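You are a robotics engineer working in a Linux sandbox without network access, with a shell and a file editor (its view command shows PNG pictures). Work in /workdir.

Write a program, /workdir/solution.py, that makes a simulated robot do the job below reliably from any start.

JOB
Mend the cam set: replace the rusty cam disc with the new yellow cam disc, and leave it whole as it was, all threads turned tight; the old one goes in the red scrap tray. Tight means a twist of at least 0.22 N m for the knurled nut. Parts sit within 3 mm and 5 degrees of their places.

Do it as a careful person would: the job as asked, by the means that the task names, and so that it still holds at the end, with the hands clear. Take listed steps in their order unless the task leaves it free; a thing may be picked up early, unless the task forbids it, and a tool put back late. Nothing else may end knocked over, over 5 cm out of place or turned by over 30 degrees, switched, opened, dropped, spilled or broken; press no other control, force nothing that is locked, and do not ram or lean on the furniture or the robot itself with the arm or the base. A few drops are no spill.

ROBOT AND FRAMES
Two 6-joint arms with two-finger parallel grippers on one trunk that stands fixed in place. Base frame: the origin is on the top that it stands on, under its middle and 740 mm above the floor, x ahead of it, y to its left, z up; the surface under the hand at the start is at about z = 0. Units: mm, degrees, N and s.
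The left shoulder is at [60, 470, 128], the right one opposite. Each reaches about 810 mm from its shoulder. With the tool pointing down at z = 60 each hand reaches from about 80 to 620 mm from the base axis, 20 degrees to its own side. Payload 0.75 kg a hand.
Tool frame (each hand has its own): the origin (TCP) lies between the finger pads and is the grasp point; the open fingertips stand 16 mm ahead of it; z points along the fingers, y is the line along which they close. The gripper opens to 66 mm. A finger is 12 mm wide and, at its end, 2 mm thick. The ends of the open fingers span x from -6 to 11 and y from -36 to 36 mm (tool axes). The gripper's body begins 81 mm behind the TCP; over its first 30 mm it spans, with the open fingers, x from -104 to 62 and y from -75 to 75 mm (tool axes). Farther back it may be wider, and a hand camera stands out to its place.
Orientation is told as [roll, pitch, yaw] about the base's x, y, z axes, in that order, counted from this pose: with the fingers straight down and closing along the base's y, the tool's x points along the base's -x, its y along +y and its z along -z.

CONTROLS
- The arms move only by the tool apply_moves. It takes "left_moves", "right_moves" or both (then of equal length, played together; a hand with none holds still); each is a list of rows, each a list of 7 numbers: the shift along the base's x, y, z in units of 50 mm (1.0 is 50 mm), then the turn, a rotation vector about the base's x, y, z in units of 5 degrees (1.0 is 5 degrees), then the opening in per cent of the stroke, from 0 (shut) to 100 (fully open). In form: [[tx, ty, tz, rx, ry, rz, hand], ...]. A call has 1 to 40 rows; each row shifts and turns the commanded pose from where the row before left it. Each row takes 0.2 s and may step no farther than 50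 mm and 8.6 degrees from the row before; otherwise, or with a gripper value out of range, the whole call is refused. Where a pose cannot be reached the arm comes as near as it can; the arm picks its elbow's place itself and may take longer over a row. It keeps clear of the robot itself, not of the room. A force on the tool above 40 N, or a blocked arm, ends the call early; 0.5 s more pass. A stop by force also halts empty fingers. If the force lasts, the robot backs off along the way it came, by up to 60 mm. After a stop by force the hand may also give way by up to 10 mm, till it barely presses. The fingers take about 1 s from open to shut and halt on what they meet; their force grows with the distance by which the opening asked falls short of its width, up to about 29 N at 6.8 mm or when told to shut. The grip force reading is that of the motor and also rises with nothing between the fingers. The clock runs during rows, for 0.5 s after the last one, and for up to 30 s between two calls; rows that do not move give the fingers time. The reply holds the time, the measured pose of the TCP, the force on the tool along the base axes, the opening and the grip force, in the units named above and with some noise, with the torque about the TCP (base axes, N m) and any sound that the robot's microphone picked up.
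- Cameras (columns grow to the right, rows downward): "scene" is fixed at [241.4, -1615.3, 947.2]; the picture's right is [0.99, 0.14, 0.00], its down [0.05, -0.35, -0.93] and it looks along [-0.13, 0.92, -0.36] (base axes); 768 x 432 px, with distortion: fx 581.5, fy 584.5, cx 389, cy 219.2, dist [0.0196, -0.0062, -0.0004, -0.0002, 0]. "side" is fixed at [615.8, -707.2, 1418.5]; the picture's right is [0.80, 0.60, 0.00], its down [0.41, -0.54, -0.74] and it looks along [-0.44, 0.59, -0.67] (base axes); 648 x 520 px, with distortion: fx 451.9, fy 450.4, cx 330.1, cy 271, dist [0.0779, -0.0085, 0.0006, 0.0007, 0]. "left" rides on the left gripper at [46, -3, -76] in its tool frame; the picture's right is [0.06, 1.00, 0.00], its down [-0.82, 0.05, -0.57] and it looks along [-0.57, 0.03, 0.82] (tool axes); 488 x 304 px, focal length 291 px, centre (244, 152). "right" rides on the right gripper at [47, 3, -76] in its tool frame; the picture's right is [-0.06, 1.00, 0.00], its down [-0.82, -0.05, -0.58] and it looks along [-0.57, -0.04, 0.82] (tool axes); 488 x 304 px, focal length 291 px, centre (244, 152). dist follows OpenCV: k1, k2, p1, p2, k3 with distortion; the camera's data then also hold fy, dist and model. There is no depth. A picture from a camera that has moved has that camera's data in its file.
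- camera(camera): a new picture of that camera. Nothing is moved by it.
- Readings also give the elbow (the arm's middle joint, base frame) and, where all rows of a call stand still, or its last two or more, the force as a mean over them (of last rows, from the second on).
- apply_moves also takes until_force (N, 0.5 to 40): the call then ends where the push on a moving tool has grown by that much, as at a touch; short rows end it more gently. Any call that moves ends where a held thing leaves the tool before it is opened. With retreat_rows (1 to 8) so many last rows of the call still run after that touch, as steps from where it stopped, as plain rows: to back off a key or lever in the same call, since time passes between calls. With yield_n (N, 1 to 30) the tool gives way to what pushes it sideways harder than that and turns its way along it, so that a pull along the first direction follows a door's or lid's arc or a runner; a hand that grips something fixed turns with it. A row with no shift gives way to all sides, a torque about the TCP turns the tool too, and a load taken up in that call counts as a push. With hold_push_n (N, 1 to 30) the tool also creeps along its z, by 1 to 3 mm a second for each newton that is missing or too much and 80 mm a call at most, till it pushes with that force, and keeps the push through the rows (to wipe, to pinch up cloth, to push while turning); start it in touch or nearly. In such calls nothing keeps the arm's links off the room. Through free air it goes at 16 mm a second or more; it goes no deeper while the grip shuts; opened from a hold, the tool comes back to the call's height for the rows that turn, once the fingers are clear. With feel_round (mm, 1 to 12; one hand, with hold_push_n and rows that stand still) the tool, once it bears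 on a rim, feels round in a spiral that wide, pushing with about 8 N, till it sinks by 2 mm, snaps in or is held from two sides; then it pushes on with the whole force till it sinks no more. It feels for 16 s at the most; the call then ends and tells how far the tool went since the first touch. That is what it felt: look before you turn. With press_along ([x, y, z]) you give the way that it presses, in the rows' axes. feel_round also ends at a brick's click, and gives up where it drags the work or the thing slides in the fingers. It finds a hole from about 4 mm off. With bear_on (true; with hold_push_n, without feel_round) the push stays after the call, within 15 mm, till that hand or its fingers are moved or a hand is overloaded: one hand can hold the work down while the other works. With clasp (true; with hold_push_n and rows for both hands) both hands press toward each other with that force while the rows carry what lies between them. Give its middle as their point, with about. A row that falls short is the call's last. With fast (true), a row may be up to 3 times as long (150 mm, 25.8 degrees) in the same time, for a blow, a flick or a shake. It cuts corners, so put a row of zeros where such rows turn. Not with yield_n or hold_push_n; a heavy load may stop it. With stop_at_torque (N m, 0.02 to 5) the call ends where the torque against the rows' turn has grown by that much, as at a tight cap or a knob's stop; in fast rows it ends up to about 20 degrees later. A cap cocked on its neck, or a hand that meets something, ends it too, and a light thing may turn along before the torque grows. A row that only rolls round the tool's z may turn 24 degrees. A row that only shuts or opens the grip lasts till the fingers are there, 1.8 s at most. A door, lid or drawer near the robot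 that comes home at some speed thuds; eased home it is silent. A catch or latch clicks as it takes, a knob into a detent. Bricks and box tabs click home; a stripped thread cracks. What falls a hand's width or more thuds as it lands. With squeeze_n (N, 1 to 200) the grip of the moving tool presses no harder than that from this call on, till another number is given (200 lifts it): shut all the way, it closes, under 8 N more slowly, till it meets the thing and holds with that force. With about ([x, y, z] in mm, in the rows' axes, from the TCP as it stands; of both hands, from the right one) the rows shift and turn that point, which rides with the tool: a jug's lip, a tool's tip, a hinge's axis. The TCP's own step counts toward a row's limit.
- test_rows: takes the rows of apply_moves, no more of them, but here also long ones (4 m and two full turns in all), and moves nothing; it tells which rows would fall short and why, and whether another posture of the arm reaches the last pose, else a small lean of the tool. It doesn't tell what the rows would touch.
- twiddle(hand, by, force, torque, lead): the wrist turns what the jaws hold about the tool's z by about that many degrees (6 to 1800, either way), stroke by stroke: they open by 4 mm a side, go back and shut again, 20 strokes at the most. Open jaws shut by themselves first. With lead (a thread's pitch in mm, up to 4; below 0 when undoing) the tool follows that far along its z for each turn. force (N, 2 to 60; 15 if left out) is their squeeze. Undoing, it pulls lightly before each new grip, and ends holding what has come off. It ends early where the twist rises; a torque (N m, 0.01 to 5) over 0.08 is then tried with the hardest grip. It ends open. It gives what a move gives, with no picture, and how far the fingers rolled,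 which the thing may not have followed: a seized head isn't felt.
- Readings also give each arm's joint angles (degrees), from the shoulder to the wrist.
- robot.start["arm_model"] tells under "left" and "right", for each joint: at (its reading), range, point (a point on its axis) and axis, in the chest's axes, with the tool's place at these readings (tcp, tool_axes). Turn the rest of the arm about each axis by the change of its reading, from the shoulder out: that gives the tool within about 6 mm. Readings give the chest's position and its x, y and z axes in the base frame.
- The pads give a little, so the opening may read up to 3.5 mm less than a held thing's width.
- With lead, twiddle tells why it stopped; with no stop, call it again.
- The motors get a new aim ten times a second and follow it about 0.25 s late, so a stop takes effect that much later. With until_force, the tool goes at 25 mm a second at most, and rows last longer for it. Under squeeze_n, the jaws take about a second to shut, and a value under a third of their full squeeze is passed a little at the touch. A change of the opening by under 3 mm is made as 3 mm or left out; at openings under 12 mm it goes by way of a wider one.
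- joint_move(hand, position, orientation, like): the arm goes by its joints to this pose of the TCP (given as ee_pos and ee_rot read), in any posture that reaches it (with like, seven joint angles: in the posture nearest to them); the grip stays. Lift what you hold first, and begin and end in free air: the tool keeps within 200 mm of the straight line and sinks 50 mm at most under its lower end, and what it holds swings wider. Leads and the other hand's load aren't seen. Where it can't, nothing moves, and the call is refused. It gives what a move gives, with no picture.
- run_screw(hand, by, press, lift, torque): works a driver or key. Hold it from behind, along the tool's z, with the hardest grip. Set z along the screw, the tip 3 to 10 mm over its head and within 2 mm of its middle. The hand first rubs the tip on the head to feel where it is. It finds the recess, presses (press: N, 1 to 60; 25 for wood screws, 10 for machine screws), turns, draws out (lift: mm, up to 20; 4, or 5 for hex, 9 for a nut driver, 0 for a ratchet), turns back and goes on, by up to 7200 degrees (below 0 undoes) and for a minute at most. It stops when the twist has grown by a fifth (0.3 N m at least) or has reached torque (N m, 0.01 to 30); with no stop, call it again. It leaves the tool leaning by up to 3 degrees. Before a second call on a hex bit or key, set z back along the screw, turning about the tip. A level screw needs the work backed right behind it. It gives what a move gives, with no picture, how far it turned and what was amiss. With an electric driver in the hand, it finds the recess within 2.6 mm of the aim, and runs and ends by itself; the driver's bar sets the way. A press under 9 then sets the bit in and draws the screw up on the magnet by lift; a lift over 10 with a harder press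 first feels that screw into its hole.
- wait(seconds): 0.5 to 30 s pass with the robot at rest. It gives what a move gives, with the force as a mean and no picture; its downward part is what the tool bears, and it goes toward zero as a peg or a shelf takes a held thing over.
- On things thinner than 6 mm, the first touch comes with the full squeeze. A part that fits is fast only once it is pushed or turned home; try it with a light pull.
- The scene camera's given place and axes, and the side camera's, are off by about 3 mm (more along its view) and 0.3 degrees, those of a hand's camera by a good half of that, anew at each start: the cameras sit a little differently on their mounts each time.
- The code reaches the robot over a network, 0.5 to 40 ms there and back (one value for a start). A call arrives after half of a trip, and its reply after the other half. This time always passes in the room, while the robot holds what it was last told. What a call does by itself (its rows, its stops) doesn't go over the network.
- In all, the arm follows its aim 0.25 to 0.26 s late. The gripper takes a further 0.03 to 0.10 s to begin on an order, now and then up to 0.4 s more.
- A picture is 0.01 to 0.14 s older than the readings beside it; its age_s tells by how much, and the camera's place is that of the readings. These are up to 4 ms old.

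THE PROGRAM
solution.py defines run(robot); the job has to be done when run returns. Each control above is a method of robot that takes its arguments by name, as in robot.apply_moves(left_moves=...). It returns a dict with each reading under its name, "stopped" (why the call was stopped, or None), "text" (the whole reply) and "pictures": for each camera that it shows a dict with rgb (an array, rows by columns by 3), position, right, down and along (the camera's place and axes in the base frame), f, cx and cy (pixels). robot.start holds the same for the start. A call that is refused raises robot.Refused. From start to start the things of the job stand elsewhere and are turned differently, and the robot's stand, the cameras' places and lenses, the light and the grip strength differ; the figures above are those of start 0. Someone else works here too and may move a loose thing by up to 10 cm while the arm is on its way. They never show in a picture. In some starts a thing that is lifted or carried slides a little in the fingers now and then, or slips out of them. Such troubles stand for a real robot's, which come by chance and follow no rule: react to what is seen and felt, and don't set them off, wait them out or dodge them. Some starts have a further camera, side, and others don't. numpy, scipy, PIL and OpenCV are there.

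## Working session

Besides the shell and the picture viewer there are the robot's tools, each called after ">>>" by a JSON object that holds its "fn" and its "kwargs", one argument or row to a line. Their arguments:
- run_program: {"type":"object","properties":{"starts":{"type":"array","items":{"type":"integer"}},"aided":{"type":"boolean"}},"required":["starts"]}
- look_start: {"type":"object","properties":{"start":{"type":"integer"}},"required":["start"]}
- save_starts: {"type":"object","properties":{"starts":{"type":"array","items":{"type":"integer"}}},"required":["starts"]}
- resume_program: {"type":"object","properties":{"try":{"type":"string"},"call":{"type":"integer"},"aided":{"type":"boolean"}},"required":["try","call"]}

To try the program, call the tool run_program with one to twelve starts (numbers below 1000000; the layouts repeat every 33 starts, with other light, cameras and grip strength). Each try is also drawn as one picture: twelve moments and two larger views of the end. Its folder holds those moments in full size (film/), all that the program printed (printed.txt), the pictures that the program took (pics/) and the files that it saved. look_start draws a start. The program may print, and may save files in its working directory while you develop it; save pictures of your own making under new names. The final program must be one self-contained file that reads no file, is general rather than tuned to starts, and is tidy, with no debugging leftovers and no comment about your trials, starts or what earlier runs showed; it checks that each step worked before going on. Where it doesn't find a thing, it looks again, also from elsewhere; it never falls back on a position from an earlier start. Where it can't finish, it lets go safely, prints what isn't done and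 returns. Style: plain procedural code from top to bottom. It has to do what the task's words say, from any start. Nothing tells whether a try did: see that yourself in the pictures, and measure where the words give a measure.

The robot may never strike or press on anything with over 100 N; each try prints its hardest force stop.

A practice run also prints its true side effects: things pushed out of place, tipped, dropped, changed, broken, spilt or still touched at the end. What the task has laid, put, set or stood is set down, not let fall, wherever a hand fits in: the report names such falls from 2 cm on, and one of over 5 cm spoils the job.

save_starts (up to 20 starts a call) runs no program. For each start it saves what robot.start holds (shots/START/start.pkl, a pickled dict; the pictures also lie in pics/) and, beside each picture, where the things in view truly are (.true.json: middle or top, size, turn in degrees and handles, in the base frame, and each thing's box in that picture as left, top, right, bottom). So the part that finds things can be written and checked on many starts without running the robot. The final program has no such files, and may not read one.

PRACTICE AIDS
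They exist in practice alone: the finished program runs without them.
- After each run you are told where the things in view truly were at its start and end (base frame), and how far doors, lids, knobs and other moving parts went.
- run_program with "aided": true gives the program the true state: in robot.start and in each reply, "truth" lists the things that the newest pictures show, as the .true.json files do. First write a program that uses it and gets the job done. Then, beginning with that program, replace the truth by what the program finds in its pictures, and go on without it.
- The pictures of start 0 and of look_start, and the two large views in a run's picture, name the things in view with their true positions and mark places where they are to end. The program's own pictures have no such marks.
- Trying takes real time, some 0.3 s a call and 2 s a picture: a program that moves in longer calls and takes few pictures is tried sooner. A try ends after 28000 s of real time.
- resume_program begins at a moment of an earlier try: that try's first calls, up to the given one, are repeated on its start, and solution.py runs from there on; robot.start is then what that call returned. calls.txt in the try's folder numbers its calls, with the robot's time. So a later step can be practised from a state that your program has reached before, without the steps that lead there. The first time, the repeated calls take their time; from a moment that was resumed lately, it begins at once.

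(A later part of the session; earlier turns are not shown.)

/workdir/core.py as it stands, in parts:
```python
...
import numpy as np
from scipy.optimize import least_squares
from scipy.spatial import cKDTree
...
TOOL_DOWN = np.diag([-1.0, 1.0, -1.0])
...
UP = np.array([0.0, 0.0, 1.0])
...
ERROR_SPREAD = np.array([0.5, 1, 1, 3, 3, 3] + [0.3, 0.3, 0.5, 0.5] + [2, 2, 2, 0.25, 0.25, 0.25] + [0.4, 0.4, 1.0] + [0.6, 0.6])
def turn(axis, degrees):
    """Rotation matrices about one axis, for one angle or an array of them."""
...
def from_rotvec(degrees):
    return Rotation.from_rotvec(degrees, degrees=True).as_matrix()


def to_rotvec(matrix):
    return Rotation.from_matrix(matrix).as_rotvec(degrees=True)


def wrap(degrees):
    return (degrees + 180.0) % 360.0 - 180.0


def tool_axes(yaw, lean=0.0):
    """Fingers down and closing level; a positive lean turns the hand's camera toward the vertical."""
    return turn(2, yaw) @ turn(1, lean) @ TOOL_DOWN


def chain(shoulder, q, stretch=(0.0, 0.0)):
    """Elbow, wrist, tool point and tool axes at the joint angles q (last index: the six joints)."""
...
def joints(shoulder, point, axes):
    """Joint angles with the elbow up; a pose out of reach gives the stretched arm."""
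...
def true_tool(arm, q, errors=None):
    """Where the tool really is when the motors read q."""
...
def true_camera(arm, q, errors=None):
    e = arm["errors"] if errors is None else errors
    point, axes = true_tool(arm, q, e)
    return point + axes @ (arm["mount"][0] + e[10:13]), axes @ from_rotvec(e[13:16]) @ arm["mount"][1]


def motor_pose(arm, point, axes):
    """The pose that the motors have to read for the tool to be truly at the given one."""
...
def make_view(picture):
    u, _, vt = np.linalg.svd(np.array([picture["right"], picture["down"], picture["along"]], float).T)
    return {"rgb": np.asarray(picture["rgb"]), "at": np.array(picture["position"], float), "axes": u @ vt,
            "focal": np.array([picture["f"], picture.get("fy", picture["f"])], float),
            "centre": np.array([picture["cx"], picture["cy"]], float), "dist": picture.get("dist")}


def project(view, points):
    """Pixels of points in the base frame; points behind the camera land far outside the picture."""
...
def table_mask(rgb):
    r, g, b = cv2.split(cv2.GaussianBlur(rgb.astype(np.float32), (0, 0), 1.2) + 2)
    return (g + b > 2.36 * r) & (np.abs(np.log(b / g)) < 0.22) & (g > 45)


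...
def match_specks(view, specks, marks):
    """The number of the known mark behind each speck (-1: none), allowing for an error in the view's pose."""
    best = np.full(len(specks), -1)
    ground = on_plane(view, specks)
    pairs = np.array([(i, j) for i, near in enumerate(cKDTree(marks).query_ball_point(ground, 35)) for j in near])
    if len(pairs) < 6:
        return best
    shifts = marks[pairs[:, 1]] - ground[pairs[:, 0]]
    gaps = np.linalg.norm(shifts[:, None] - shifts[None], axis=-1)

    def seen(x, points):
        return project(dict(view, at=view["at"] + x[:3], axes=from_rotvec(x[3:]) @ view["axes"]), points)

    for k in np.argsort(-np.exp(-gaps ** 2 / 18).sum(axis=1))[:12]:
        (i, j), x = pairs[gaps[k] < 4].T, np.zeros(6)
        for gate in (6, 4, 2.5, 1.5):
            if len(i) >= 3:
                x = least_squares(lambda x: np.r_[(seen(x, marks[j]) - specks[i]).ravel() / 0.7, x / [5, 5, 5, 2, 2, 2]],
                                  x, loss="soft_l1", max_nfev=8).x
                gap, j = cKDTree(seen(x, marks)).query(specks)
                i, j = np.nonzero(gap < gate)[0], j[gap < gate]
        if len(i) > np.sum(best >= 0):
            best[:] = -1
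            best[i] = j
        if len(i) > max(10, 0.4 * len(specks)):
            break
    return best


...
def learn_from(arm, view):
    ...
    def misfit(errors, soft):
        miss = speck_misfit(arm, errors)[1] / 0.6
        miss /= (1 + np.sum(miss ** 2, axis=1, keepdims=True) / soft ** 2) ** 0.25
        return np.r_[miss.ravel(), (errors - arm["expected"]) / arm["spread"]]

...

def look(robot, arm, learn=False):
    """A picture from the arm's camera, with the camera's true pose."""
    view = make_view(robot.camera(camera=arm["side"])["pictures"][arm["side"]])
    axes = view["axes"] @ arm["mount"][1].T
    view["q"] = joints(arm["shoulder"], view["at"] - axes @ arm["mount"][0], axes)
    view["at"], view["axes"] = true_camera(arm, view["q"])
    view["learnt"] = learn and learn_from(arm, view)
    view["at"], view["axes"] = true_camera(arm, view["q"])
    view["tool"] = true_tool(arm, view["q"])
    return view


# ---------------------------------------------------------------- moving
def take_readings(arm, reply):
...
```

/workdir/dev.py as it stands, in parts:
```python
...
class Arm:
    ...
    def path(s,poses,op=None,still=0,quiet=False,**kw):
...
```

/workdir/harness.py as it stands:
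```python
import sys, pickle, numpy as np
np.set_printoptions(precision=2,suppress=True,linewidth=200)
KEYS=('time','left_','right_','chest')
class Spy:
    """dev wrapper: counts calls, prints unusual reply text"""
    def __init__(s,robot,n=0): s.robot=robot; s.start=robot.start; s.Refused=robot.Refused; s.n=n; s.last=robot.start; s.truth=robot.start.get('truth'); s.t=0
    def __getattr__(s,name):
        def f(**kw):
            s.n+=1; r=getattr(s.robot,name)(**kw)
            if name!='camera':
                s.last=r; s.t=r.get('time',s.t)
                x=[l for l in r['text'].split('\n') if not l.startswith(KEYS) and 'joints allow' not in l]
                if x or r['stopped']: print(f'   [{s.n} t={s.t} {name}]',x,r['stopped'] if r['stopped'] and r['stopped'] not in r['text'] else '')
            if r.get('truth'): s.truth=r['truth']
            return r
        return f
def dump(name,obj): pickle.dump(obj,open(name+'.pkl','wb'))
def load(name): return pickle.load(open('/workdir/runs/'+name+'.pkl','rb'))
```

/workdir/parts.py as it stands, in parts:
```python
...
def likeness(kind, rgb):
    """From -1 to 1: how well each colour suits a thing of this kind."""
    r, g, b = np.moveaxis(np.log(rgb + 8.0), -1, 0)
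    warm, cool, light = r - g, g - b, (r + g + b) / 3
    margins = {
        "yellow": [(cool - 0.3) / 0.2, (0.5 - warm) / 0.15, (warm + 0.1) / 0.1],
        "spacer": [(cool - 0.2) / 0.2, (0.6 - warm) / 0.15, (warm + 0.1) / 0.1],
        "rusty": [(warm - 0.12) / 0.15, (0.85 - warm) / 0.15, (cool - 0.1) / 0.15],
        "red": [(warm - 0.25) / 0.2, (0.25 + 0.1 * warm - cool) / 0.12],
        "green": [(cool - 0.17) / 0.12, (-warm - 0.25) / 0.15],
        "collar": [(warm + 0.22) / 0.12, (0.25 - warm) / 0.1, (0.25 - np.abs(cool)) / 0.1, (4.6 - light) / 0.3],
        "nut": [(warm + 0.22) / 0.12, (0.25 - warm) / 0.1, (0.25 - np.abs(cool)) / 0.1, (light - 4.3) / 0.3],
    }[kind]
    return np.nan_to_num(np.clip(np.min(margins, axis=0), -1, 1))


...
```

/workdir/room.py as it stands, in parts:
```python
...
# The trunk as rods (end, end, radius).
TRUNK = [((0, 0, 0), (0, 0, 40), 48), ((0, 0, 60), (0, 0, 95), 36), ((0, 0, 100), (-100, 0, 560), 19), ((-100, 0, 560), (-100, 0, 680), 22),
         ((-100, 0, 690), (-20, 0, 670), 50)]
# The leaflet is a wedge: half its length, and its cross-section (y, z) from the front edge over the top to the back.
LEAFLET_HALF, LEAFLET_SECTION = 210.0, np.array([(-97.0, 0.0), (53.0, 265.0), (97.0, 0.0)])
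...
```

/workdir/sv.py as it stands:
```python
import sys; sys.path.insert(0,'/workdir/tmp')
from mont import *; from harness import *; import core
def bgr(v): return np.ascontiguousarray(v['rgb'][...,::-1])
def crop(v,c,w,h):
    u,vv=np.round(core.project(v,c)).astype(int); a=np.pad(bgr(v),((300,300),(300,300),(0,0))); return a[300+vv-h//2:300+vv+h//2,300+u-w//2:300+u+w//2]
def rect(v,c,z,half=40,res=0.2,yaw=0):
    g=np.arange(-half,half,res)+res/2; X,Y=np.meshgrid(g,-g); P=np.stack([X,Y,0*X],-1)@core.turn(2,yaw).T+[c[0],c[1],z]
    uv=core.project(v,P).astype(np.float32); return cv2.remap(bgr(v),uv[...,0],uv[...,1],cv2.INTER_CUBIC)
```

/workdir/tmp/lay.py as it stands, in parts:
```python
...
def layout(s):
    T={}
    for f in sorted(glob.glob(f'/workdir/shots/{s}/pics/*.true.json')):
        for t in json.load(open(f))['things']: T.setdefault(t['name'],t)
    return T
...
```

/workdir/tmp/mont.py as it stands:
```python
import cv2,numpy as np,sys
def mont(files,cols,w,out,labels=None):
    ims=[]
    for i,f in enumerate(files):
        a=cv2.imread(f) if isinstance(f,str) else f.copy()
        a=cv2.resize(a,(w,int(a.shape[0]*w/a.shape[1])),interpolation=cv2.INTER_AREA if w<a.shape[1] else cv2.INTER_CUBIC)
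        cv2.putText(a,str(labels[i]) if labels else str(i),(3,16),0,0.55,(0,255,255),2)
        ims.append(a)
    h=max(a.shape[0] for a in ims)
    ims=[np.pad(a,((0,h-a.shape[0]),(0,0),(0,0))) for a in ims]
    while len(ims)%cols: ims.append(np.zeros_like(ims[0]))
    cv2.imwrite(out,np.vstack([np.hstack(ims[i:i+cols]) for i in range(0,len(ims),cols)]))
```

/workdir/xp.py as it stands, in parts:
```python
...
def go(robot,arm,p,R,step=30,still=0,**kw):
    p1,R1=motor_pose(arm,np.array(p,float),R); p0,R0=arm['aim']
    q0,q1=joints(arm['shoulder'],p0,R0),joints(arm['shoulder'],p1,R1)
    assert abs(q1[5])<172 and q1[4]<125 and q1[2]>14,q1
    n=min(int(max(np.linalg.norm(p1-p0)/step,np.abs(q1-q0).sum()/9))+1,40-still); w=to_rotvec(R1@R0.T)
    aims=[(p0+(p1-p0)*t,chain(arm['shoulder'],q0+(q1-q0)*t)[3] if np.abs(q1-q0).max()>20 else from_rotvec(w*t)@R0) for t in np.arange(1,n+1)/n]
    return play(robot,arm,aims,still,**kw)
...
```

View /workdir/tmp/m.png

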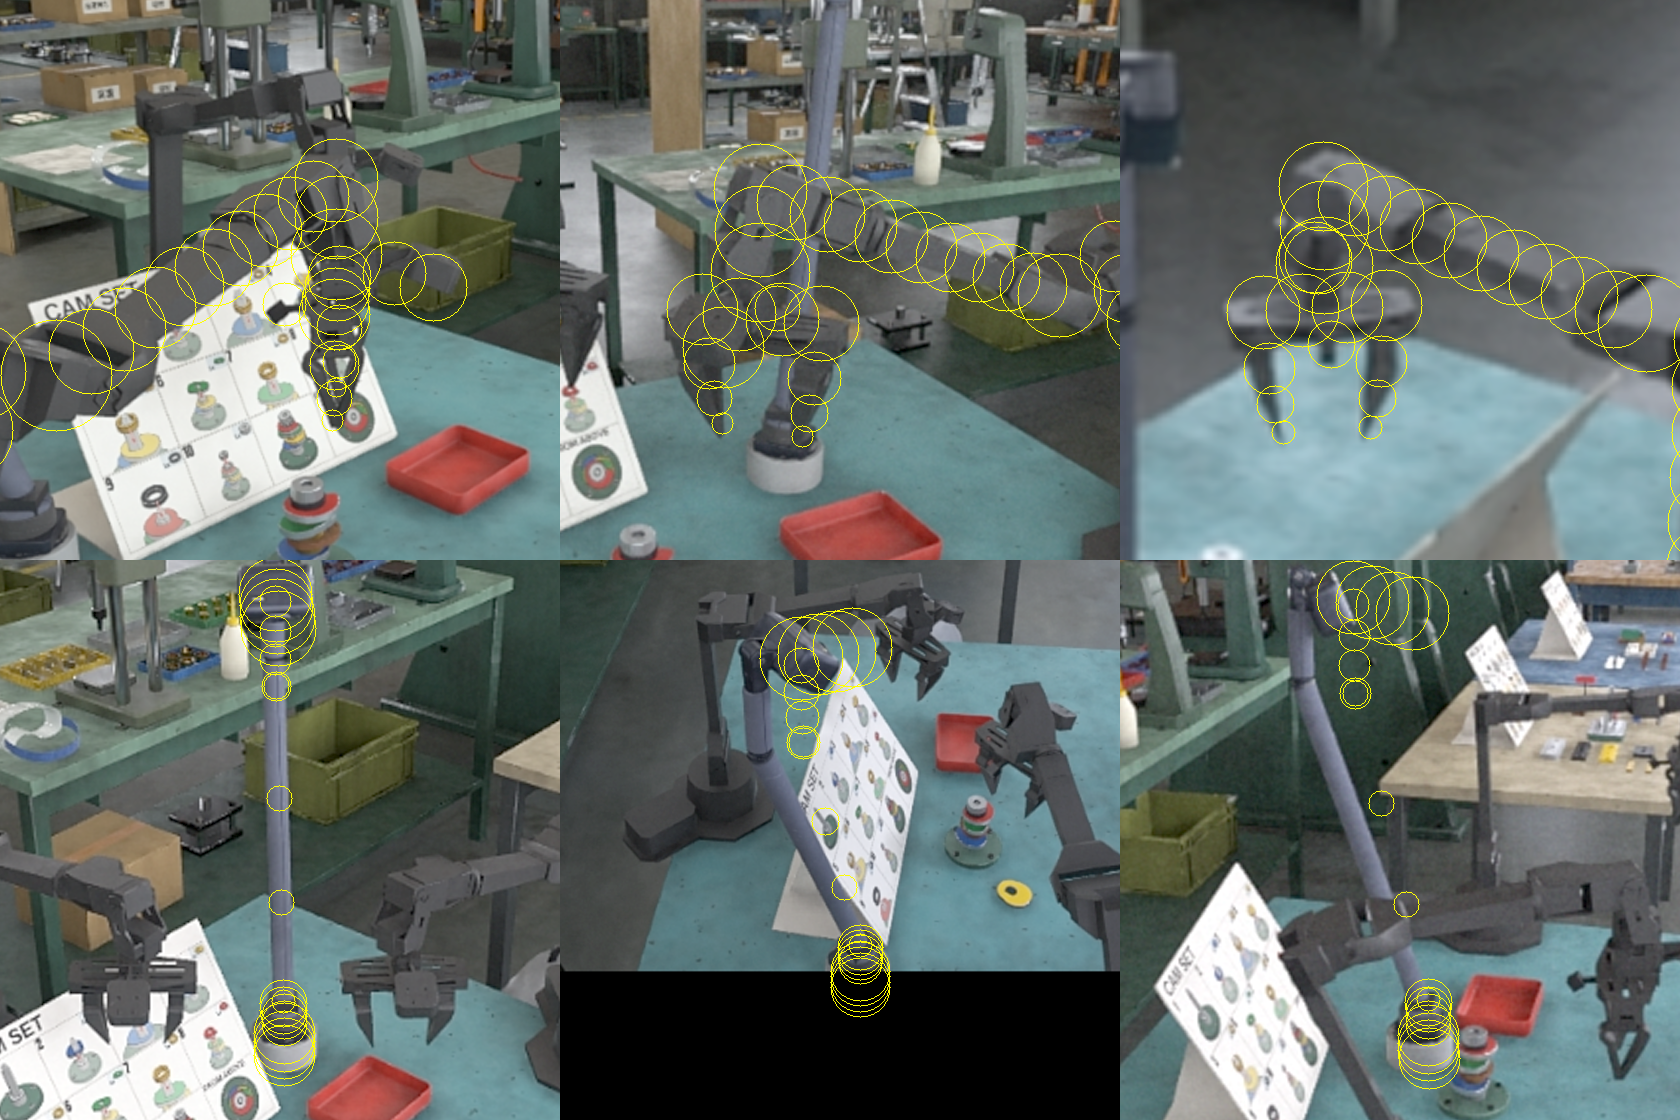

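```bash
cd /workdir && python3 - <<'EOF'
s=open('room.py').read()
s=s.replace("""((0, 0, 100), (-100, 0, 560), 19), ((-100, 0, 560), (-100, 0, 680), 22),
         ((-100, 0, 690), (-20, 0, 670), 50)]""","""((0, 0, 100), (-175, 0, 570), 20), ((-175, 0, 690), (-100, 0, 680), 55)]""")
open('room.py','w').write(s)
EOF
cat > survey.py <<'EOF'
from parts import *
from room import *
from scipy.optimize import minimize

# ---------------------------------------------------------------- the first survey of the table
AREA_X, AREA_Y = np.arange(-450.0, 851.0, 5.0), np.arange(-700.0, 701.0, 5.0)
AREA = np.stack([*np.meshgrid(AREA_X, AREA_Y), np.zeros((len(AREA_Y), len(AREA_X)))], axis=-1)


def read_map(view, picture, points):
    """A one-channel picture's values at points in the base frame (two leading indices); 0 outside of it."""
    uv = project(view, points).astype(np.float32)
    return cv2.remap(picture.astype(np.float32), uv[..., 0], uv[..., 1], cv2.INTER_LINEAR)


def area_map(view, kind, z):
    """How well the colour at each cell of the table's area, at height z, suits the kind (0 to 1)."""
    return read_map(view, np.maximum(likeness(kind, cv2.GaussianBlur(view["rgb"].astype(np.float32), (0, 0), 0.8)), 0), AREA + z * UP)


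def blur(cells, mm):
    return cv2.GaussianBlur(cells, (0, 0), mm / 5.0)


def best_cell(cells):
    k = np.unravel_index(np.argmax(cells), cells.shape)
    return AREA[k].copy(), float(cells[k])


def find_leaflet(views):
    """Place and yaw of the leaflet: where its card and foot cover the most white and the least table."""
    maps = []
    for view in views:
        rgb, table = cv2.GaussianBlur(view["rgb"].astype(np.float32), (0, 0), 1.0), table_mask(view["rgb"])
        level = np.median(rgb[table][:, 1]) if table.sum() > 500 else 130.0
        plain = (np.ptp(rgb, axis=-1) < 0.17 * rgb.max(axis=-1)) & (rgb[..., 0] > 0.97 * rgb[..., 2] - 12)
        score = np.where(table, -1.5, plain * np.clip((rgb[..., 1] / level - 0.75) / 0.4, 0, 1) * 1.2 - 0.2)
        maps.append(score.astype(np.float32) * view["trust"])
    front, top, back = LEAFLET_SECTION
    section = np.vstack([front + np.linspace(0.03, 0.97, 9)[:, None] * (top - front), front + np.linspace(0.3, 0.96, 4)[:, None] * (back - front)])
    body = np.array([(x, y, z) for x in np.linspace(-0.96, 0.96, 11) * LEAFLET_HALF for y, z in section])

    def scores(poses, pictures):
        points = body @ np.swapaxes(turn(2, poses[:, 2]), 1, 2) + poses[:, None] * [1, 1, 0]
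        return sum(read_map(view, picture, points).mean(axis=1) for view, picture in zip(views, pictures))

    places = AREA[::10, ::10, :2].reshape(-1, 2)
    poses = np.array([(x, y, yaw) for x, y in places for yaw in range(0, 360, 20)])
    rng = np.random.default_rng(0)
    for mm, keep in ((30, 40), (15, 20), (8, 10), (4, 4), (3, 1)):
        soft = [cv2.GaussianBlur(m, (0, 0), max(0.7, 0.6 * mm * v["focal"][0] / max(np.linalg.norm(v["at"]), 700))) for v, m in zip(views, maps)]
        value = scores(poses, soft)
        best = poses[np.argsort(-value)[:keep]]
        poses = np.vstack([best, np.repeat(best, 2400 // keep, axis=0) + rng.normal(size=(2400, 3)) * [mm, mm, mm / 3.5]])
    return best[0], float(value.max())


def find_tray(views):
    """Middle and yaw of the red tray, and how well it shows."""
    red = sum(area_map(view, "red", 18) * view["trust"] for view in views)
    u, v = np.meshgrid(np.arange(-24, 25) * 5.0, np.arange(-24, 25) * 5.0)
    found = []
    for yaw in range(0, 180, 6):
        along, across = np.abs(np.stack([u, v], axis=-1) @ turn(2, yaw)[:2, :2]).transpose(2, 0, 1)
        out = np.maximum(along - 75, across - 60)
        inside, around = out < 0, (out > 3) & (out < 25)
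        place, score = best_cell(cv2.filter2D(red, -1, inside / inside.sum() - 0.7 * around / around.sum()))
        found.append((score, yaw, *place))
    score, yaw, *place = max(found)
    return np.array(place), yaw, score


def find_stack(views, tray):
    """Where the red, green and blue discs show above each other, and how well."""
    total = 0
    for view in views:
        red = area_map(view, "red", 90)
        red = np.clip(8 * (blur(red, 16) - 1.5 * blur(red, 45)), 0, 1)
        green, blue = (np.clip(14 * blur(area_map(view, kind, z), 20), 0, 1) for kind, z in (("green", 70), ("blue", 36)))
        table = np.clip(3 * blur(read_map(view, table_mask(view["rgb"]), AREA), 40), 0, 1)
        total = total + view["trust"] * red * (0.3 + green + blue) * table
    return best_cell(total)


def find_yellow(views):
    yellow = sum(area_map(view, "yellow", 8) * view["trust"] * np.clip(2 * blur(read_map(view, table_mask(view["rgb"]), AREA), 35), 0, 1) for view in views)
    return best_cell(blur(yellow, 18) - blur(yellow, 50))
EOF
sed -i 's|        "collar": \[(warm + 0.22)|        "blue": [(-cool - 0.25) / 0.15, (-warm - 0.15) / 0.15],\n&|' parts.py
cat > tmp/ts.py <<'EOF'
import sys,os,pickle,time; sys.path.insert(0,'/workdir')
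from sv import *; from zoom import zoom; from survey import *; from lay import layout
for s in range(33):
    st=pickle.load(open(f'shots/{s}/start.pkl','rb')); T=layout(s); g=lambda n:np.array(T[n].get('centre',T[n].get('top'))[:2])
    V=[dict(make_view(p),trust=0.5 if c in('left','right') else 1.0) for c,p in st['pictures'].items()]
    t=time.time(); L,ls=find_leaflet(V); t1=time.time(); tr,ty,ts=find_tray(V); S,ss=find_stack(V,tr); Y,ys=find_yellow(V)
    e=lambda p,n:'%4.0f'%np.hypot(*(p[:2]-g(n)))
    sy=T['scrap']['yaw']; loc=turn(2,sy)[:2,:2].T@(L[:2]-g('knurled nut'))
    print('%2d'%s,len(V),'leaf',np.round(loc),'%4.0f'%wrap(L[2]-sy),'%.2f'%ls,(e(L,'leaflet'),round(wrap(L[2]-T['leaflet']['yaw']))) if 'leaflet' in T else '','| tray',e(tr,'scrap'),'%3.0f'%(wrap(2*(ty-sy))/2),'%.2f'%ts,'| stack',e(S,'knurled nut'),'%.2f'%ss,'| yel',e(Y,'yellow cam disc'),'%.2f'%ys,'%.1f %.1f'%(t1-t,time.time()-t1))
EOF
python3 tmp/ts.py
```

```text
 0 4 leaf [  9. 369.] -159 1.75  | tray   14  -1 1.55 | stack   12 3.90 | yel   11 0.56 1.1 0.4
 1 4 leaf [ 24. 373.] -160 1.07  | tray    5   5 1.65 | stack   11 3.66 | yel    4 0.99 0.9 0.4
 2 4 leaf [116. 309.]    2 1.44  | tray   17   5 1.57 | stack   15 1.34 | yel   14 0.70 1.0 0.4
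 3 4 leaf [-48. 297.]   -2 1.54  | tray   12  11 1.59 | stack   18 2.66 | yel    8 1.05 0.9 0.4
 4 4 leaf [ 81. 308.]    9 1.16  | tray    1   4 1.51 | stack   14 2.30 | yel   10 0.76 0.9 0.4
 5 4 leaf [-40. 387.] -159 1.64  | tray   30 -89 1.24 | stack   12 1.05 | yel   12 0.98 1.0 0.4
 6 4 leaf [-79. 307.]    2 1.73  | tray    6   0 1.75 | stack   21 2.69 | yel    7 0.80 0.8 0.3
 7 4 leaf [141. 365.] -154 1.67  | tray    9  -2 1.64 | stack   17 3.01 | yel    9 0.98 1.0 0.4
 8 4 leaf [107. 332.]   -0 1.75  | tray    8   3 1.96 | stack   11 4.05 | yel    4 1.07 0.9 0.4
 9 4 leaf [122. 384.]   61 0.70  | tray    5  -2 1.65 | stack    4 2.98 | yel    3 0.93 1.0 0.4
10 4 leaf [-30. 330.]   10 1.80  | tray    7   2 1.13 | stack   11 0.73 | yel    5 1.03 0.9 0.4
11 4 leaf [ -8. 342.]  -18 1.78  | tray    5  -2 1.82 | stack   21 2.79 | yel    4 1.08 1.0 0.4
12 4 leaf [-14. 219.]   -1 1.32 ('  18', -1) | tray   12   2 1.65 | stack    3 3.00 | yel   11 0.88 1.1 0.4
13 4 leaf [-113.  305.]    7 1.24  | tray    3  -4 1.86 | stack   14 1.59 | yel    6 1.10 0.9 0.4
14 4 leaf [-100.  327.]  -18 1.15  | tray   12   3 1.57 | stack    3 4.28 | yel    6 1.04 1.0 0.4
15 4 leaf [ 78. 424.] -143 1.66  | tray   11   0 1.49 | stack    9 3.92 | yel    4 1.01 1.0 0.4
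16 4 leaf [ 86. 287.]  -11 1.38  | tray   36   5 1.08 | stack   13 2.54 | yel    9 0.86 0.9 0.4
17 4 leaf [-31. 346.]   15 1.76  | tray    3   2 1.76 | stack   15 1.88 | yel    8 0.82 1.0 0.4
18 4 leaf [ -1. 264.]   -1 0.99  | tray    3  -4 1.60 | stack   27 0.60 | yel    3 0.50 0.9 0.4
19 4 leaf [-98. 310.]  -12 1.56  | tray   18  -2 1.98 | stack   11 2.49 | yel    4 0.88 0.9 0.4
20 4 leaf [ 89. 247.]   -3 1.50 ('  11', 0) | tray   13  -1 2.03 | stack   17 3.25 | yel    4 0.96 1.0 0.4
21 4 leaf [-95. 304.]    9 0.73  | tray   16  -1 1.97 | stack   12 2.36 | yel    5 0.69 0.9 0.4
22 4 leaf [ -0. 353.]   -5 1.54  | tray   12  -1 1.44 | stack   24 1.10 | yel    3 0.46 1.0 0.4
23 4 leaf [ 67. 236.]    7 1.86 ('   4', 0) | tray    7   1 1.82 | stack   16 3.39 | yel    2 0.98 0.9 0.4
24 4 leaf [-115.  285.]   -5 1.44  | tray    2   4 1.97 | stack   14 3.60 | yel    3 0.95 0.8 0.4
25 4 leaf [  6. 227.]   -5 1.60 ('  20', 1) | tray    4   2 1.98 | stack   18 5.55 | yel    4 1.23 1.0 0.4
26 4 leaf [-20. 208.]   10 0.91 ('   7', 2) | tray   11   1 1.59 | stack   14 1.82 | yel    5 0.65 0.8 0.4
27 4 leaf [ -4. 367.]    1 1.62 ('   4', 1) | tray    6  -2 2.06 | stack   13 0.98 | yel    1 0.81 1.0 0.4
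28 4 leaf [-127.  329.] -146 1.62 ('  60', -161) | tray    6   2 1.59 | stack   21 5.18 | yel    3 1.36 0.9 0.4
29 4 leaf [-56. 255.]   16 1.57 ('   7', 1) | tray   13  -7 1.35 | stack   23 3.62 | yel    3 1.15 1.0 0.4
30 4 leaf [-15. 233.]    2 0.97 ('   4', 1) | tray   18  86 1.65 | stack   17 3.54 | yel    9 0.99 1.0 0.4
31 4 leaf [ 60. 293.]   -1 1.55  | tray    4   8 1.40 | stack   23 4.60 | yel    3 0.99 0.8 0.4
32 4 leaf [138. 323.]   -9 1.72  | tray   32   2 1.53 | stack   16 1.26 | yel   14 0.64 1.0 0.4
```

```bash
cd /workdir && python3 - <<'EOF'
s=open('survey.py').read()
i=s.index('def find_leaflet'); j=s.index('def find_tray')
s=s[:i]+'''def find_leaflet(views, stack):
    """Place and yaw of the leaflet, which faces the cam set: where it covers the most white and the least table."""
    maps = []
    for view in views:
        rgb, table = cv2.GaussianBlur(view["rgb"].astype(np.float32), (0, 0), 1.0), table_mask(view["rgb"])
        level = np.median(rgb[table][:, 1]) if table.sum() > 500 else 130.0
        plain = (np.ptp(rgb, axis=-1) < 0.17 * rgb.max(axis=-1)) & (rgb[..., 0] > 0.97 * rgb[..., 2] - 12)
        white = plain * np.clip((rgb[..., 1] / level - 0.75) / 0.4, 0, 1)
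        maps.append(np.where(table, -1.0, 1.2 * white - 0.2).astype(np.float32) * view["trust"])
    front, top, back = LEAFLET_SECTION
    sheets = [[(-LEAFLET_HALF, *front), (LEAFLET_HALF, *front), (LEAFLET_HALF, *end), (-LEAFLET_HALF, *end)] for end in (top, back)]
    gussets = [[(x, *front), (x, *(0.25 * front + 0.75 * top)), (x, *back), (x, *back)] for x in (-130, 130)]
    faces = np.array(sheets + gussets)
    card = np.array([(x, *(front + t * (top - front))) for x in np.linspace(-0.95, 0.95, 9) * LEAFLET_HALF for t in np.linspace(0.05, 0.95, 7)])

    def placed(points, pose):
        return points @ np.swapaxes(turn(2, pose[..., 2]), -1, -2) + pose[..., None, :] * [1, 1, 0]

    def covered(pose, scales):
        total = 0.0
        for view, picture, scale in zip(views, maps, scales):
            mask = np.zeros(picture.shape, np.uint8)
            for face in project(view, placed(faces, pose)):
                if np.abs(face).max() < 8000:
                    cv2.fillConvexPoly(mask, np.round(face * 8).astype(np.int32), 1, shift=3)
            total += cv2.mean(picture, mask)[0] * cv2.countNonZero(mask) * scale
        return total

    places = AREA[::5, ::5].reshape(-1, 3)
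    places = places[np.abs(np.linalg.norm(places - stack, axis=1) - 400) < 250]
    facing = np.degrees(np.arctan2(*(stack - places).T[1::-1])) + 90
    poses = np.vstack([places + np.outer(facing + aside, UP) for aside in range(-40, 41, 8)])
    value = sum(read_map(view, picture, placed(card, poses)).mean(axis=1) for view, picture in zip(views, maps))
    poses = poses[np.argsort(-value)[:60]]
    scales = [(max(np.linalg.norm(view["at"] - poses[0] * [1, 1, 0]), 400) / view["focal"][0] / 350) ** 2 for view in views]
    pose = max(poses, key=lambda pose: covered(pose, scales))
    for size in (25, 10):
        pose = minimize(lambda pose: -covered(pose, scales), pose, method="Nelder-Mead",
                        options={"initial_simplex": pose + np.vstack([np.zeros(3), np.diag([size, size, size / 4])]), "maxfev": 70}).x
    return pose, covered(pose, scales)


'''+s[j:]
s=s.replace("def find_stack(views, tray):","def find_stack(views):")
open('survey.py','w').write(s)
EOF
cat > tmp/ts.py <<'EOF'
import sys,os,pickle,time; sys.path.insert(0,'/workdir')
from sv import *; from zoom import zoom; from survey import *; from lay import layout
LL={}
for s in range(33):
  st=pickle.load(open(f'shots/{s}/start.pkl','rb')); T=layout(s); g=lambda n:np.array(T[n].get('centre',T[n].get('top'))[:2]); o='%2d'%s
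  for skip in ('','side'):
    V=[dict(make_view(p),trust=0.3 if c in('left','right') else 1.0) for c,p in st['pictures'].items() if c!=skip]
    S,ss=find_stack(V); t=time.time(); L,ls=find_leaflet(V,S); t1=time.time(); tr,ty,ts=find_tray(V);  Y,ys=find_yellow(V)
    e=lambda p,n:'%3.0f'%np.hypot(*(p[:2]-g(n)))
    sy=T['scrap']['yaw']; loc=turn(2,sy)[:2,:2].T@(L[:2]-g('knurled nut')); LL.setdefault(s,L)
    o+=' || L %4.0f %4.0f %3.0f %.2f'%(*loc,wrap(L[2]-sy),ls)+(' (%s %2.0f)'%(e(L,'leaflet'),wrap(L[2]-T['leaflet']['yaw'])) if 'leaflet' in T else ' '*9)+(' T %s %.1f S %s %.1f Y %s %.2f'%(e(tr,'scrap'),ts,e(S,'knurled nut'),ss,e(Y,'yellow cam disc'),ys) if skip else '')
  print(o)
print(t1-t); pickle.dump(LL,open('tmp/leaf.pkl','wb'))
EOF
python3 tmp/ts.py
```

```text
 0 || L  -24  339   6 1.62          || L -150 -649 -94 1.62          T  25 0.8 S  12 2.3 Y  11 0.56
 1 || L  -12  326  -4 1.39          || L -106  357 -23 0.74          T   5 1.0 S  16 1.6 Y   5 0.50
 2 || L  120  326   3 1.06          || L  124  330   2 0.95          T  28 0.9 S  15 1.3 Y  21 0.57
 3 || L  -46  295  -2 1.08          || L  -46  296  -2 0.56          T   7 0.8 S  25 2.3 Y  13 0.53
 4 || L   76  300   7 1.12          || L   78  298   7 0.52          T  11 0.8 S 357 0.3 Y  19 0.33
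 5 || L  -55  334  -0 1.81          || L  -50  342  -1 0.78          T  35 0.7 S  18 0.9 Y  17 0.55
 6 || L  -76  307   2 1.57          || L  -77  304   2 0.38          T   1 0.9 S  28 2.3 Y   5 0.56
 7 || L   97  299   7 1.65          || L  108  307   7 0.66          T  50 0.8 S  21 2.3 Y  16 0.48
 8 || L  109  330   0 1.43          || L  110  330   1 0.76          T   7 1.2 S  23 2.0 Y   1 0.55
 9 || L   -7  272  12 1.08          || L   -0  269  12 0.80          T   5 1.0 S  12 1.7 Y   4 0.50
10 || L  -29  329  10 1.80          || L  -20  331  11 0.77          T   3 0.9 S   6 0.3 Y  11 0.52
11 || L   -7  339 -18 1.78          || L  -10  338 -17 1.06          T   8 0.9 S  21 1.1 Y   4 0.54
12 || L  -20  214  -0 1.22 ( 10 -0) || L  -23  216  -0 0.37 ( 11 -0) T  12 0.9 S  22 0.8 Y  21 0.42
13 || L -108  305   7 0.86          || L -111  312   6 0.67          T  34 0.9 S  21 0.7 Y   4 0.54
14 || L -105  329 -18 1.11          || L  -50  438  65 0.33          T  12 1.0 S   3 2.0 Y   6 0.51
15 || L   37  339   7 1.81          || L   49  350   6 0.71          T  34 0.7 S  19 2.3 Y   7 0.52
16 || L   84  287 -10 0.97          || L   86  284 -10 0.35          T  36 0.7 S  16 0.4 Y  20 0.45
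17 || L  -36  344  14 1.55          || L  -42  344  14 0.64          T   2 0.9 S   8 0.3 Y   9 0.37
18 || L    4  284  -2 1.08          || L    1  267  -2 0.13          T  20 0.8 S  34 0.3 Y  27 0.06
19 || L -108  308 -12 1.14          || L  -99  305 -12 0.31          T   8 1.0 S  18 0.3 Y  18 0.49
20 || L   95  243  -3 1.13 (  7 -0) || L   97  242  -3 0.59 (  7  0) T  13 1.1 S  17 0.7 Y   6 0.49
21 || L -104  281   1 1.29          || L -104  280   1 1.14          T  16 1.1 S  23 2.3 Y   5 0.48
22 || L   22  350  -5 0.93          || L   -3  351  -6 0.52          T  19 0.8 S  24 1.1 Y   3 0.47
23 || L   64  236   7 1.85 (  3 -0) || L   60  237   6 1.02 (  5 -1) T  16 0.9 S  24 2.3 Y   5 0.49
24 || L -113  285  -5 1.41          || L -122  282  -5 0.37          T   2 1.0 S  14 1.3 Y   8 0.47
25 || L   -0  225  -6 1.57 ( 13 -0) || L   -0  225  -6 1.04 ( 13  0) T   3 1.2 S  18 2.9 Y   3 0.66
26 || L  -20  210   9 0.94 (  5  1) || L  -18  210   8 0.69 (  6  0) T  18 0.8 S  12 1.6 Y   5 0.57
27 || L    1  367  -0 1.79 (  3 -0) || L   -3  363   1 0.66 (  3  1) T  16 1.1 S  13 0.4 Y   9 0.36
28 || L -134  271  14 2.18 (  1 -1) || L -134  268  14 1.33 (  2 -1) T  22 0.8 S  13 2.8 Y   3 0.70
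29 || L  -60  253  16 1.92 (  6  1) || L  -63  255  16 0.91 ( 10  1) T  13 0.7 S  27 1.3 Y   8 0.63
30 || L  -18  234   1 1.56 (  3  0) || L   -6  287 -27 0.06 ( 51 -28) T  18 0.9 S  17 0.7 Y   9 0.39
31 || L   59  291  -1 1.16          || L   57  291  -1 0.62          T   5 0.9 S  29 2.3 Y   5 0.51
32 || L  137  322  -9 1.25          || L  137  321  -9 0.70          T  12 0.9 S  27 0.3 Y  13 0.53
0.4535508155822754
```

```bash
cd /workdir
python3 - <<'EOF'
s=open('/workdir/core.py').read()
s=s[:s.index('# ---------------------------------------------------------------- moving')].rstrip()+'\n'
s=s.replace("query_ball_point(ground, 35)","query_ball_point(ground, 50)")
i=s.index('def look(robot')
s=s[:i]+'''def place_view(arm, view):
    """Gives a picture of the arm's camera its true pose, by what is known of the arm's errors now."""
    view["at"], view["axes"] = true_camera(arm, view["q"])
    view["tool"] = true_tool(arm, view["q"])
    return view


def look(robot, arm):
    view = make_view(robot.camera(camera=arm["side"])["pictures"][arm["side"]])
    axes = view["axes"] @ arm["mount"][1].T
    view["q"] = joints(arm["shoulder"], view["at"] - axes @ arm["mount"][0], axes)
    return place_view(arm, view)
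'''
s=s.replace('(errors - arm["expected"]) / arm["spread"]','errors / ERROR_SPREAD')
s=s.replace('< 520]','< 600]')
open('/workdir/core2.py','w').write(s)
EOF
mkdir -p old && cp core.py motion.py parts.py room.py survey.py xp.py old/ && mv core2.py core.py
cat > room.py <<'EOF'
from parts import *

# ---------------------------------------------------------------- keeping clear of things
# Balls (x, y, z, radius) that cover the hand in its own axes, beginning with the fingers and what they may hold.
FINGER_BALLS = [(2, 36, 8, 8), (2, -36, 8, 8), (26, 0, 10, 8), (-26, 0, 10, 8), (0, 42, -18, 16), (0, -42, -18, 16), (0, 46, -50, 22), (0, -46, -50, 22)]
HAND_BALLS = np.array(FINGER_BALLS + [(0, y, -98, 28) for y in (-50, -18, 18, 50)]
                      + [(-50, 0, -118, 28), (-84, 0, -106, 30), (46, 0, -86, 18), (0, 0, -135, 40), (0, 0, -168, 36), (0, 0, -200, 36)], float)
# The trunk as rods (end, end, radius).
TRUNK = [((0, 0, 0), (0, 0, 30), 50), ((0, 0, 60), (0, 0, 90), 36), ((0, 0, 100), (-175, 0, 570), 20), ((-175, 0, 690), (-100, 0, 680), 55)]
# The leaflet is a wedge: half its length, and its cross-section (y, z) from the front edge over the top to the back.
LEAFLET_HALF, LEAFLET_SECTION = 210.0, np.array([(-97.0, 0.0), (53.0, 265.0), (97.0, 0.0)])
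TRAY_HALF, TRAY_HEIGHT, TRAY_FLOOR = np.array([75.0, 60.0]), 30.0, 4.0
JOINT_LOW, JOINT_HIGH = np.array([-150, -80, 34, -120, 15, -170]), np.array([150, 68, 160, 120, 123, 170])


def arm_balls(arm, q):
    """Centres and radii of balls that cover the arm at the joint angles q, the hand's first."""
    elbow, wrist = chain(arm["shoulder"], q + arm["errors"][:6])[:2]
    point, axes = true_tool(arm, q)
    crook = arm["shoulder"] + (turn(2, q[..., 0]) @ turn(1, q[..., 1]))[..., 2] * 300
    links = [wrist + t * (elbow - wrist) for t in np.arange(1, 11) / 10] + [crook + t * (arm["shoulder"] - crook) for t in np.arange(5) / 8]
    hand = point[..., None, :] + HAND_BALLS[:, :3] @ np.swapaxes(axes, -1, -2)
    return np.concatenate([hand, np.stack(links, axis=-2)], axis=-2), np.r_[HAND_BALLS[:, 3], [27] * 9, 36, [30] * 5]


def to_segment(points, a, b):
    a, b = np.asarray(a, float), np.asarray(b, float)
    t = np.clip((points - a) @ (b - a) / np.dot(b - a, b - a), 0, 1)
    return np.linalg.norm(points - a - t[..., None] * (b - a), axis=-1)


def to_cylinder(points, place, radius, height):
    out = np.linalg.norm(points[..., :2] - place[:2], axis=-1) - radius
    return np.hypot(np.maximum(out, 0), np.maximum(points[..., 2] - height, 0))


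def to_leaflet(points, pose):
    x, y, z = np.moveaxis((points - pose * [1, 1, 0]) @ turn(2, pose[2]), -1, 0)
    front, top, back = LEAFLET_SECTION
    across = np.minimum(*(to_segment(np.stack([y, z], axis=-1), foot, top) for foot in (front, back)))
    inside = z < np.interp(y, *LEAFLET_SECTION.T)
    return np.hypot(np.maximum(np.abs(x) - LEAFLET_HALF, 0), np.where(inside, 0, across))


def to_tray(points, pose):
    local = (points - pose * [1, 1, 0]) @ turn(2, pose[2])
    return np.linalg.norm(np.maximum(np.abs(local) - [*TRAY_HALF, TRAY_HEIGHT], 0), axis=-1)


def distances(world, points):
    """How far the points are from each thing on the table, less a margin for that thing."""
    parts, stack = world["parts"], world["stack"]
    pile = max([48] + [part["centre"][2] for part in parts if part["on_shaft"]])
    gaps = {"trunk": np.min([to_segment(points, a, b) - r for a, b, r in TRUNK], axis=0) - 8,
            "bases": np.min([to_cylinder(points, arm["shoulder"], 105, 120) for arm in world["arms"]], axis=0) - 10,
            "leaflet": to_leaflet(points, world["leaflet"]) - 10,
            "tray": to_tray(points, world["tray"]) - 5,
            "stack": np.min([to_cylinder(points, stack, *size) for size in ((51, 14), (37, min(pile, 92)), (19, pile), (10, THREAD_TOP))], axis=0) - 3}
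    for part in parts:
        if not part["on_shaft"] and not part["held"]:
            gaps[part["name"]] = to_cylinder(points, part["centre"], radius_of(part["kind"]) - 4, part["centre"][2])
    return gaps


def clearance(world, arm, q, touching=(), alone=False):
    """The least room (mm) that the arm has at the joint angles q, also to its limits. The fingers may meet the
    things named as touching. Alone, it takes no heed of the other arm."""
    centres, radii = arm_balls(arm, q)
    least = 3.0 * np.minimum(q - JOINT_LOW, JOINT_HIGH - q).min(axis=-1)
    for name, gap in dict(distances(world, centres), table=centres[..., 2] - 6).items():
        least = np.minimum(least, (gap - radii)[..., len(FINGER_BALLS) if name in touching else 0:].min(axis=-1))
    for other in world["arms"]:
        if other is not arm and not alone:
            apart = cKDTree(arm_balls(other, other["q"])[0]).query(centres)[0]
            least = np.minimum(least, (apart - radii).min(axis=-1) - 60)
    return least
EOF
cat > motion.py <<'EOF'
from room import *

# ---------------------------------------------------------------- moving
# How far a joint's command leads its reading before friction lets it move, and how far gravity offsets it.
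SLACK = np.array([0.35, 0.5, 0.42, 0.12, 0.13, 0.2])
SAG = np.array([0.0, -0.6, -0.4, 0.0, -0.15, 0.0])
STROKE = 66.0


def take_readings(arm, reply):
    side = arm["side"]
    arm["read"] = (np.array(reply[side + "_ee_pos"], float),
                   Rotation.from_euler("xyz", reply[side + "_ee_rot"], degrees=True).as_matrix() @ TOOL_DOWN)
    arm["q"] = joints(arm["shoulder"], *arm["read"])
    arm["twist"] = float(reply[side + "_moment"][2])
    arm["opening"] = float(reply[side + "_opening"])


def make_arm(start, side):
    shoulder = np.array(start["chest position"], float) + start["arm_model"][side]["point"][1]
    arm = {"side": side, "shoulder": shoulder, "errors": np.zeros(len(ERROR_SPREAD)), "grip": 100.0, "hold": None, "views": [], "shots": [],
           "sight_shot": np.zeros(0, int), "sight_mark": np.zeros(0, int), "sight_ray": np.zeros((0, 2))}
    take_readings(arm, start)
    view = make_view(start["pictures"][side])
    point, axes = arm["aim"] = arm["read"]
    arm["mount"] = (axes.T @ (view["at"] - point), axes.T @ view["axes"])
    arm["focal"] = view["focal"]
    return arm


def tool_now(arm):
    return true_tool(arm, arm["q"])


def joints_for(arm, point, axes):
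    return joints(arm["shoulder"], *motor_pose(arm, point, axes))


def drive(robot, arm, path, free=True, **options):
    """Takes the joints along a path, a row a step, and tells why it was stopped, if it was. The rows count from the
    commanded pose, which is not reported: it is tracked, and set right by the readings when the hand is free."""
    lead = SLACK * np.clip(np.diff(np.vstack([arm["q"], path]), axis=0) / 0.12, -1, 1)
    aims, longest = [arm["aim"]], 2.9 if options.get("fast") else 1
    for point, axes in zip(*chain(arm["shoulder"], path + lead + SAG)[2:]):
        (start, start_axes), swing = aims[-1], to_rotvec(axes @ aims[-1][1].T)
        n = int(max(np.linalg.norm(point - start) / 49, np.linalg.norm(swing) / 8.4) / longest) + 1
        aims += [(start + t * (point - start), from_rotvec(t * swing) @ start_axes) for t in np.arange(1, n + 1) / n]
    for first in range(0, len(aims) - 1, 40):
        batch = aims[first:first + 41]
        rows = [np.r_[(b[0] - a[0]) / 50, to_rotvec(b[1] @ a[1].T) / 5, arm["grip"]].tolist() for a, b in zip(batch, batch[1:])]
        reply = robot.apply_moves(**{arm["side"] + "_moves": rows}, **options)
        take_readings(arm, reply)
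        if reply["stopped"]:
            arm["aim"] = arm["read"]
            return reply["stopped"]
    arm["aim"] = aims[-1]
    if free:
        lag = np.clip(joints(arm["shoulder"], *arm["aim"]) - SAG - arm["q"], -SLACK, SLACK)
        arm["aim"] = chain(arm["shoulder"], arm["q"] + SAG + lag)[2:]
    return None


def set_fingers(robot, arm, opening, wait=True):
    arm["grip"] = float(min(100 * opening / STROKE, 100))
    if wait:
        take_readings(arm, robot.apply_moves(**{arm["side"] + "_moves": [[0, 0, 0, 0, 0, 0, arm["grip"]]]}))


def line_to(arm, point, axes, step=15.0):
    """A joint path along the straight line from where the tool is."""
    start, start_axes = tool_now(arm)
    swing = to_rotvec(axes @ start_axes.T)
    n = int(max(np.linalg.norm(point - start) / step, np.linalg.norm(swing) / 6)) + 1
    t = np.arange(1, n + 1)[:, None] / n
    return joints_for(arm, start + t * (point - start), from_rotvec(t * swing) @ start_axes)


def settle(robot, arm, point, axes, within, step=15.0):
    """Goes straight to a nearby pose and corrects until the tool is there. Tells if it got there."""
    for k in range(9):
        now, now_axes = tool_now(arm)
        if max(np.linalg.norm(now - point), np.linalg.norm(to_rotvec(now_axes @ axes.T))) < within * (1 + 0.12 * k):
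            return True
        if drive(robot, arm, line_to(arm, point, axes, step)):
            break
    return False


def feel_down(robot, arm, point, axes, force):
    """Lowers the tool toward a pose until it bears on something. Tells how far above the pose it stays."""
    drive(robot, arm, line_to(arm, point - 8 * UP, axes, 5.0), free=False, until_force=force)
    return tool_now(arm)[0][2] - point[2]


def rise(robot, arm, height, step=15.0):
    point, axes = tool_now(arm)
    if point[2] < height:
        drive(robot, arm, line_to(arm, np.array([point[0], point[1], height]), axes, step))


def rows_needed(arm, a, b):
    """About how many rows the straight way between two sets of joint angles takes."""
    points, axes = chain(arm["shoulder"], a + (b - a) * np.linspace(0, 1, 7).reshape((-1,) + (1,) * np.ndim(a + b)))[2:]
    cosines = (np.sum(axes[1:] * axes[:-1], axis=(-1, -2)) - 1) / 2
    return np.maximum(np.linalg.norm(np.diff(points, axis=0), axis=-1) / 38, np.degrees(np.arccos(np.clip(cosines, -1, 1))) / 7.2).sum(axis=0)


def plan_route(world, arm, goal):
    """Corners (joint angles) of the shortest clear way to the goal over a few raised poses, or None."""
    nodes = [arm["q"], goal]
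    for end in (arm["q"], goal):
        point, axes = chain(arm["shoulder"], end)[2:]
        out = (point - arm["shoulder"]) * [1, 1, 0]
        for height, reach in ((point[2] + 40, 999), (160, 999), (215, 999), (265, 480), (310, 430), (320, 330), (320, 220), (140, 220)):
            shorter = min(reach / np.linalg.norm(out), 1)
            for up_axes in ([axes] if height < 300 else [axes, tool_axes(end[0])]):
                nodes.append(joints(arm["shoulder"], arm["shoulder"] * [1, 1, 0] + shorter * out + max(height, point[2]) * UP, up_axes))
    nodes = np.array(nodes)
    room = clearance(world, arm, nodes)
    keep = np.r_[True, True, room[2:] > 6]
    nodes, room = nodes[keep], room[keep]
    cost, checked = rows_needed(arm, nodes[:, None], nodes[None]) + 1.0, set()
    while True:
        before = dijkstra(np.where(cost < 1e5, cost, 0), indices=0, return_predecessors=True)[1]
        if before[1] < 0:
            return None
        route = [1]
        while route[0] != 0:
            route.insert(0, before[route[0]])
        legs = [leg for leg in zip(route, route[1:]) if leg not in checked]
        if not legs:
            return nodes[route]
        for a, b in legs:
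            t = np.linspace(0, 1, int(3 * cost[a, b]) + 3)
            wanted = np.minimum(14, np.minimum(room[a] + 4 * t * cost[a, b], room[b] + 4 * (1 - t) * cost[a, b]) - 3)
            if np.all(clearance(world, arm, nodes[a] + t[:, None] * (nodes[b] - nodes[a])) >= wanted):
                checked.add((a, b))
            else:
                cost[a, b] = cost[b, a] = 1e6


def travel(robot, world, arm, point, axes):
    """Takes the tool to a pose by a clear way. Tells if it got there."""
    corners = plan_route(world, arm, joints_for(arm, point, axes))
    if corners is None:
        return False
    path = []
    for a, b in zip(corners, corners[1:]):
        n = int(rows_needed(arm, a, b)) + 1
        path += [a + (b - a) * k / n for k in range(1, n + 1)]
    return not drive(robot, arm, np.array(path))
EOF
sed -i 's/^from scipy.optimize import least_squares/from scipy.optimize import least_squares, minimize\nfrom scipy.sparse.csgraph import dijkstra/' core.py
sed -i '/^from scipy.optimize import minimize/d; s/^from parts import \*/from motion import */; /^from room import \*/d' survey.py; head -5 survey.py
```

```text
from motion import *

# ---------------------------------------------------------------- the first survey of the table
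AREA_X, AREA_Y = np.arange(-450.0, 851.0, 5.0), np.arange(-700.0, 701.0, 5.0)
AREA = np.stack([*np.meshgrid(AREA_X, AREA_Y), np.zeros((len(AREA_Y), len(AREA_X)))], axis=-1)
```

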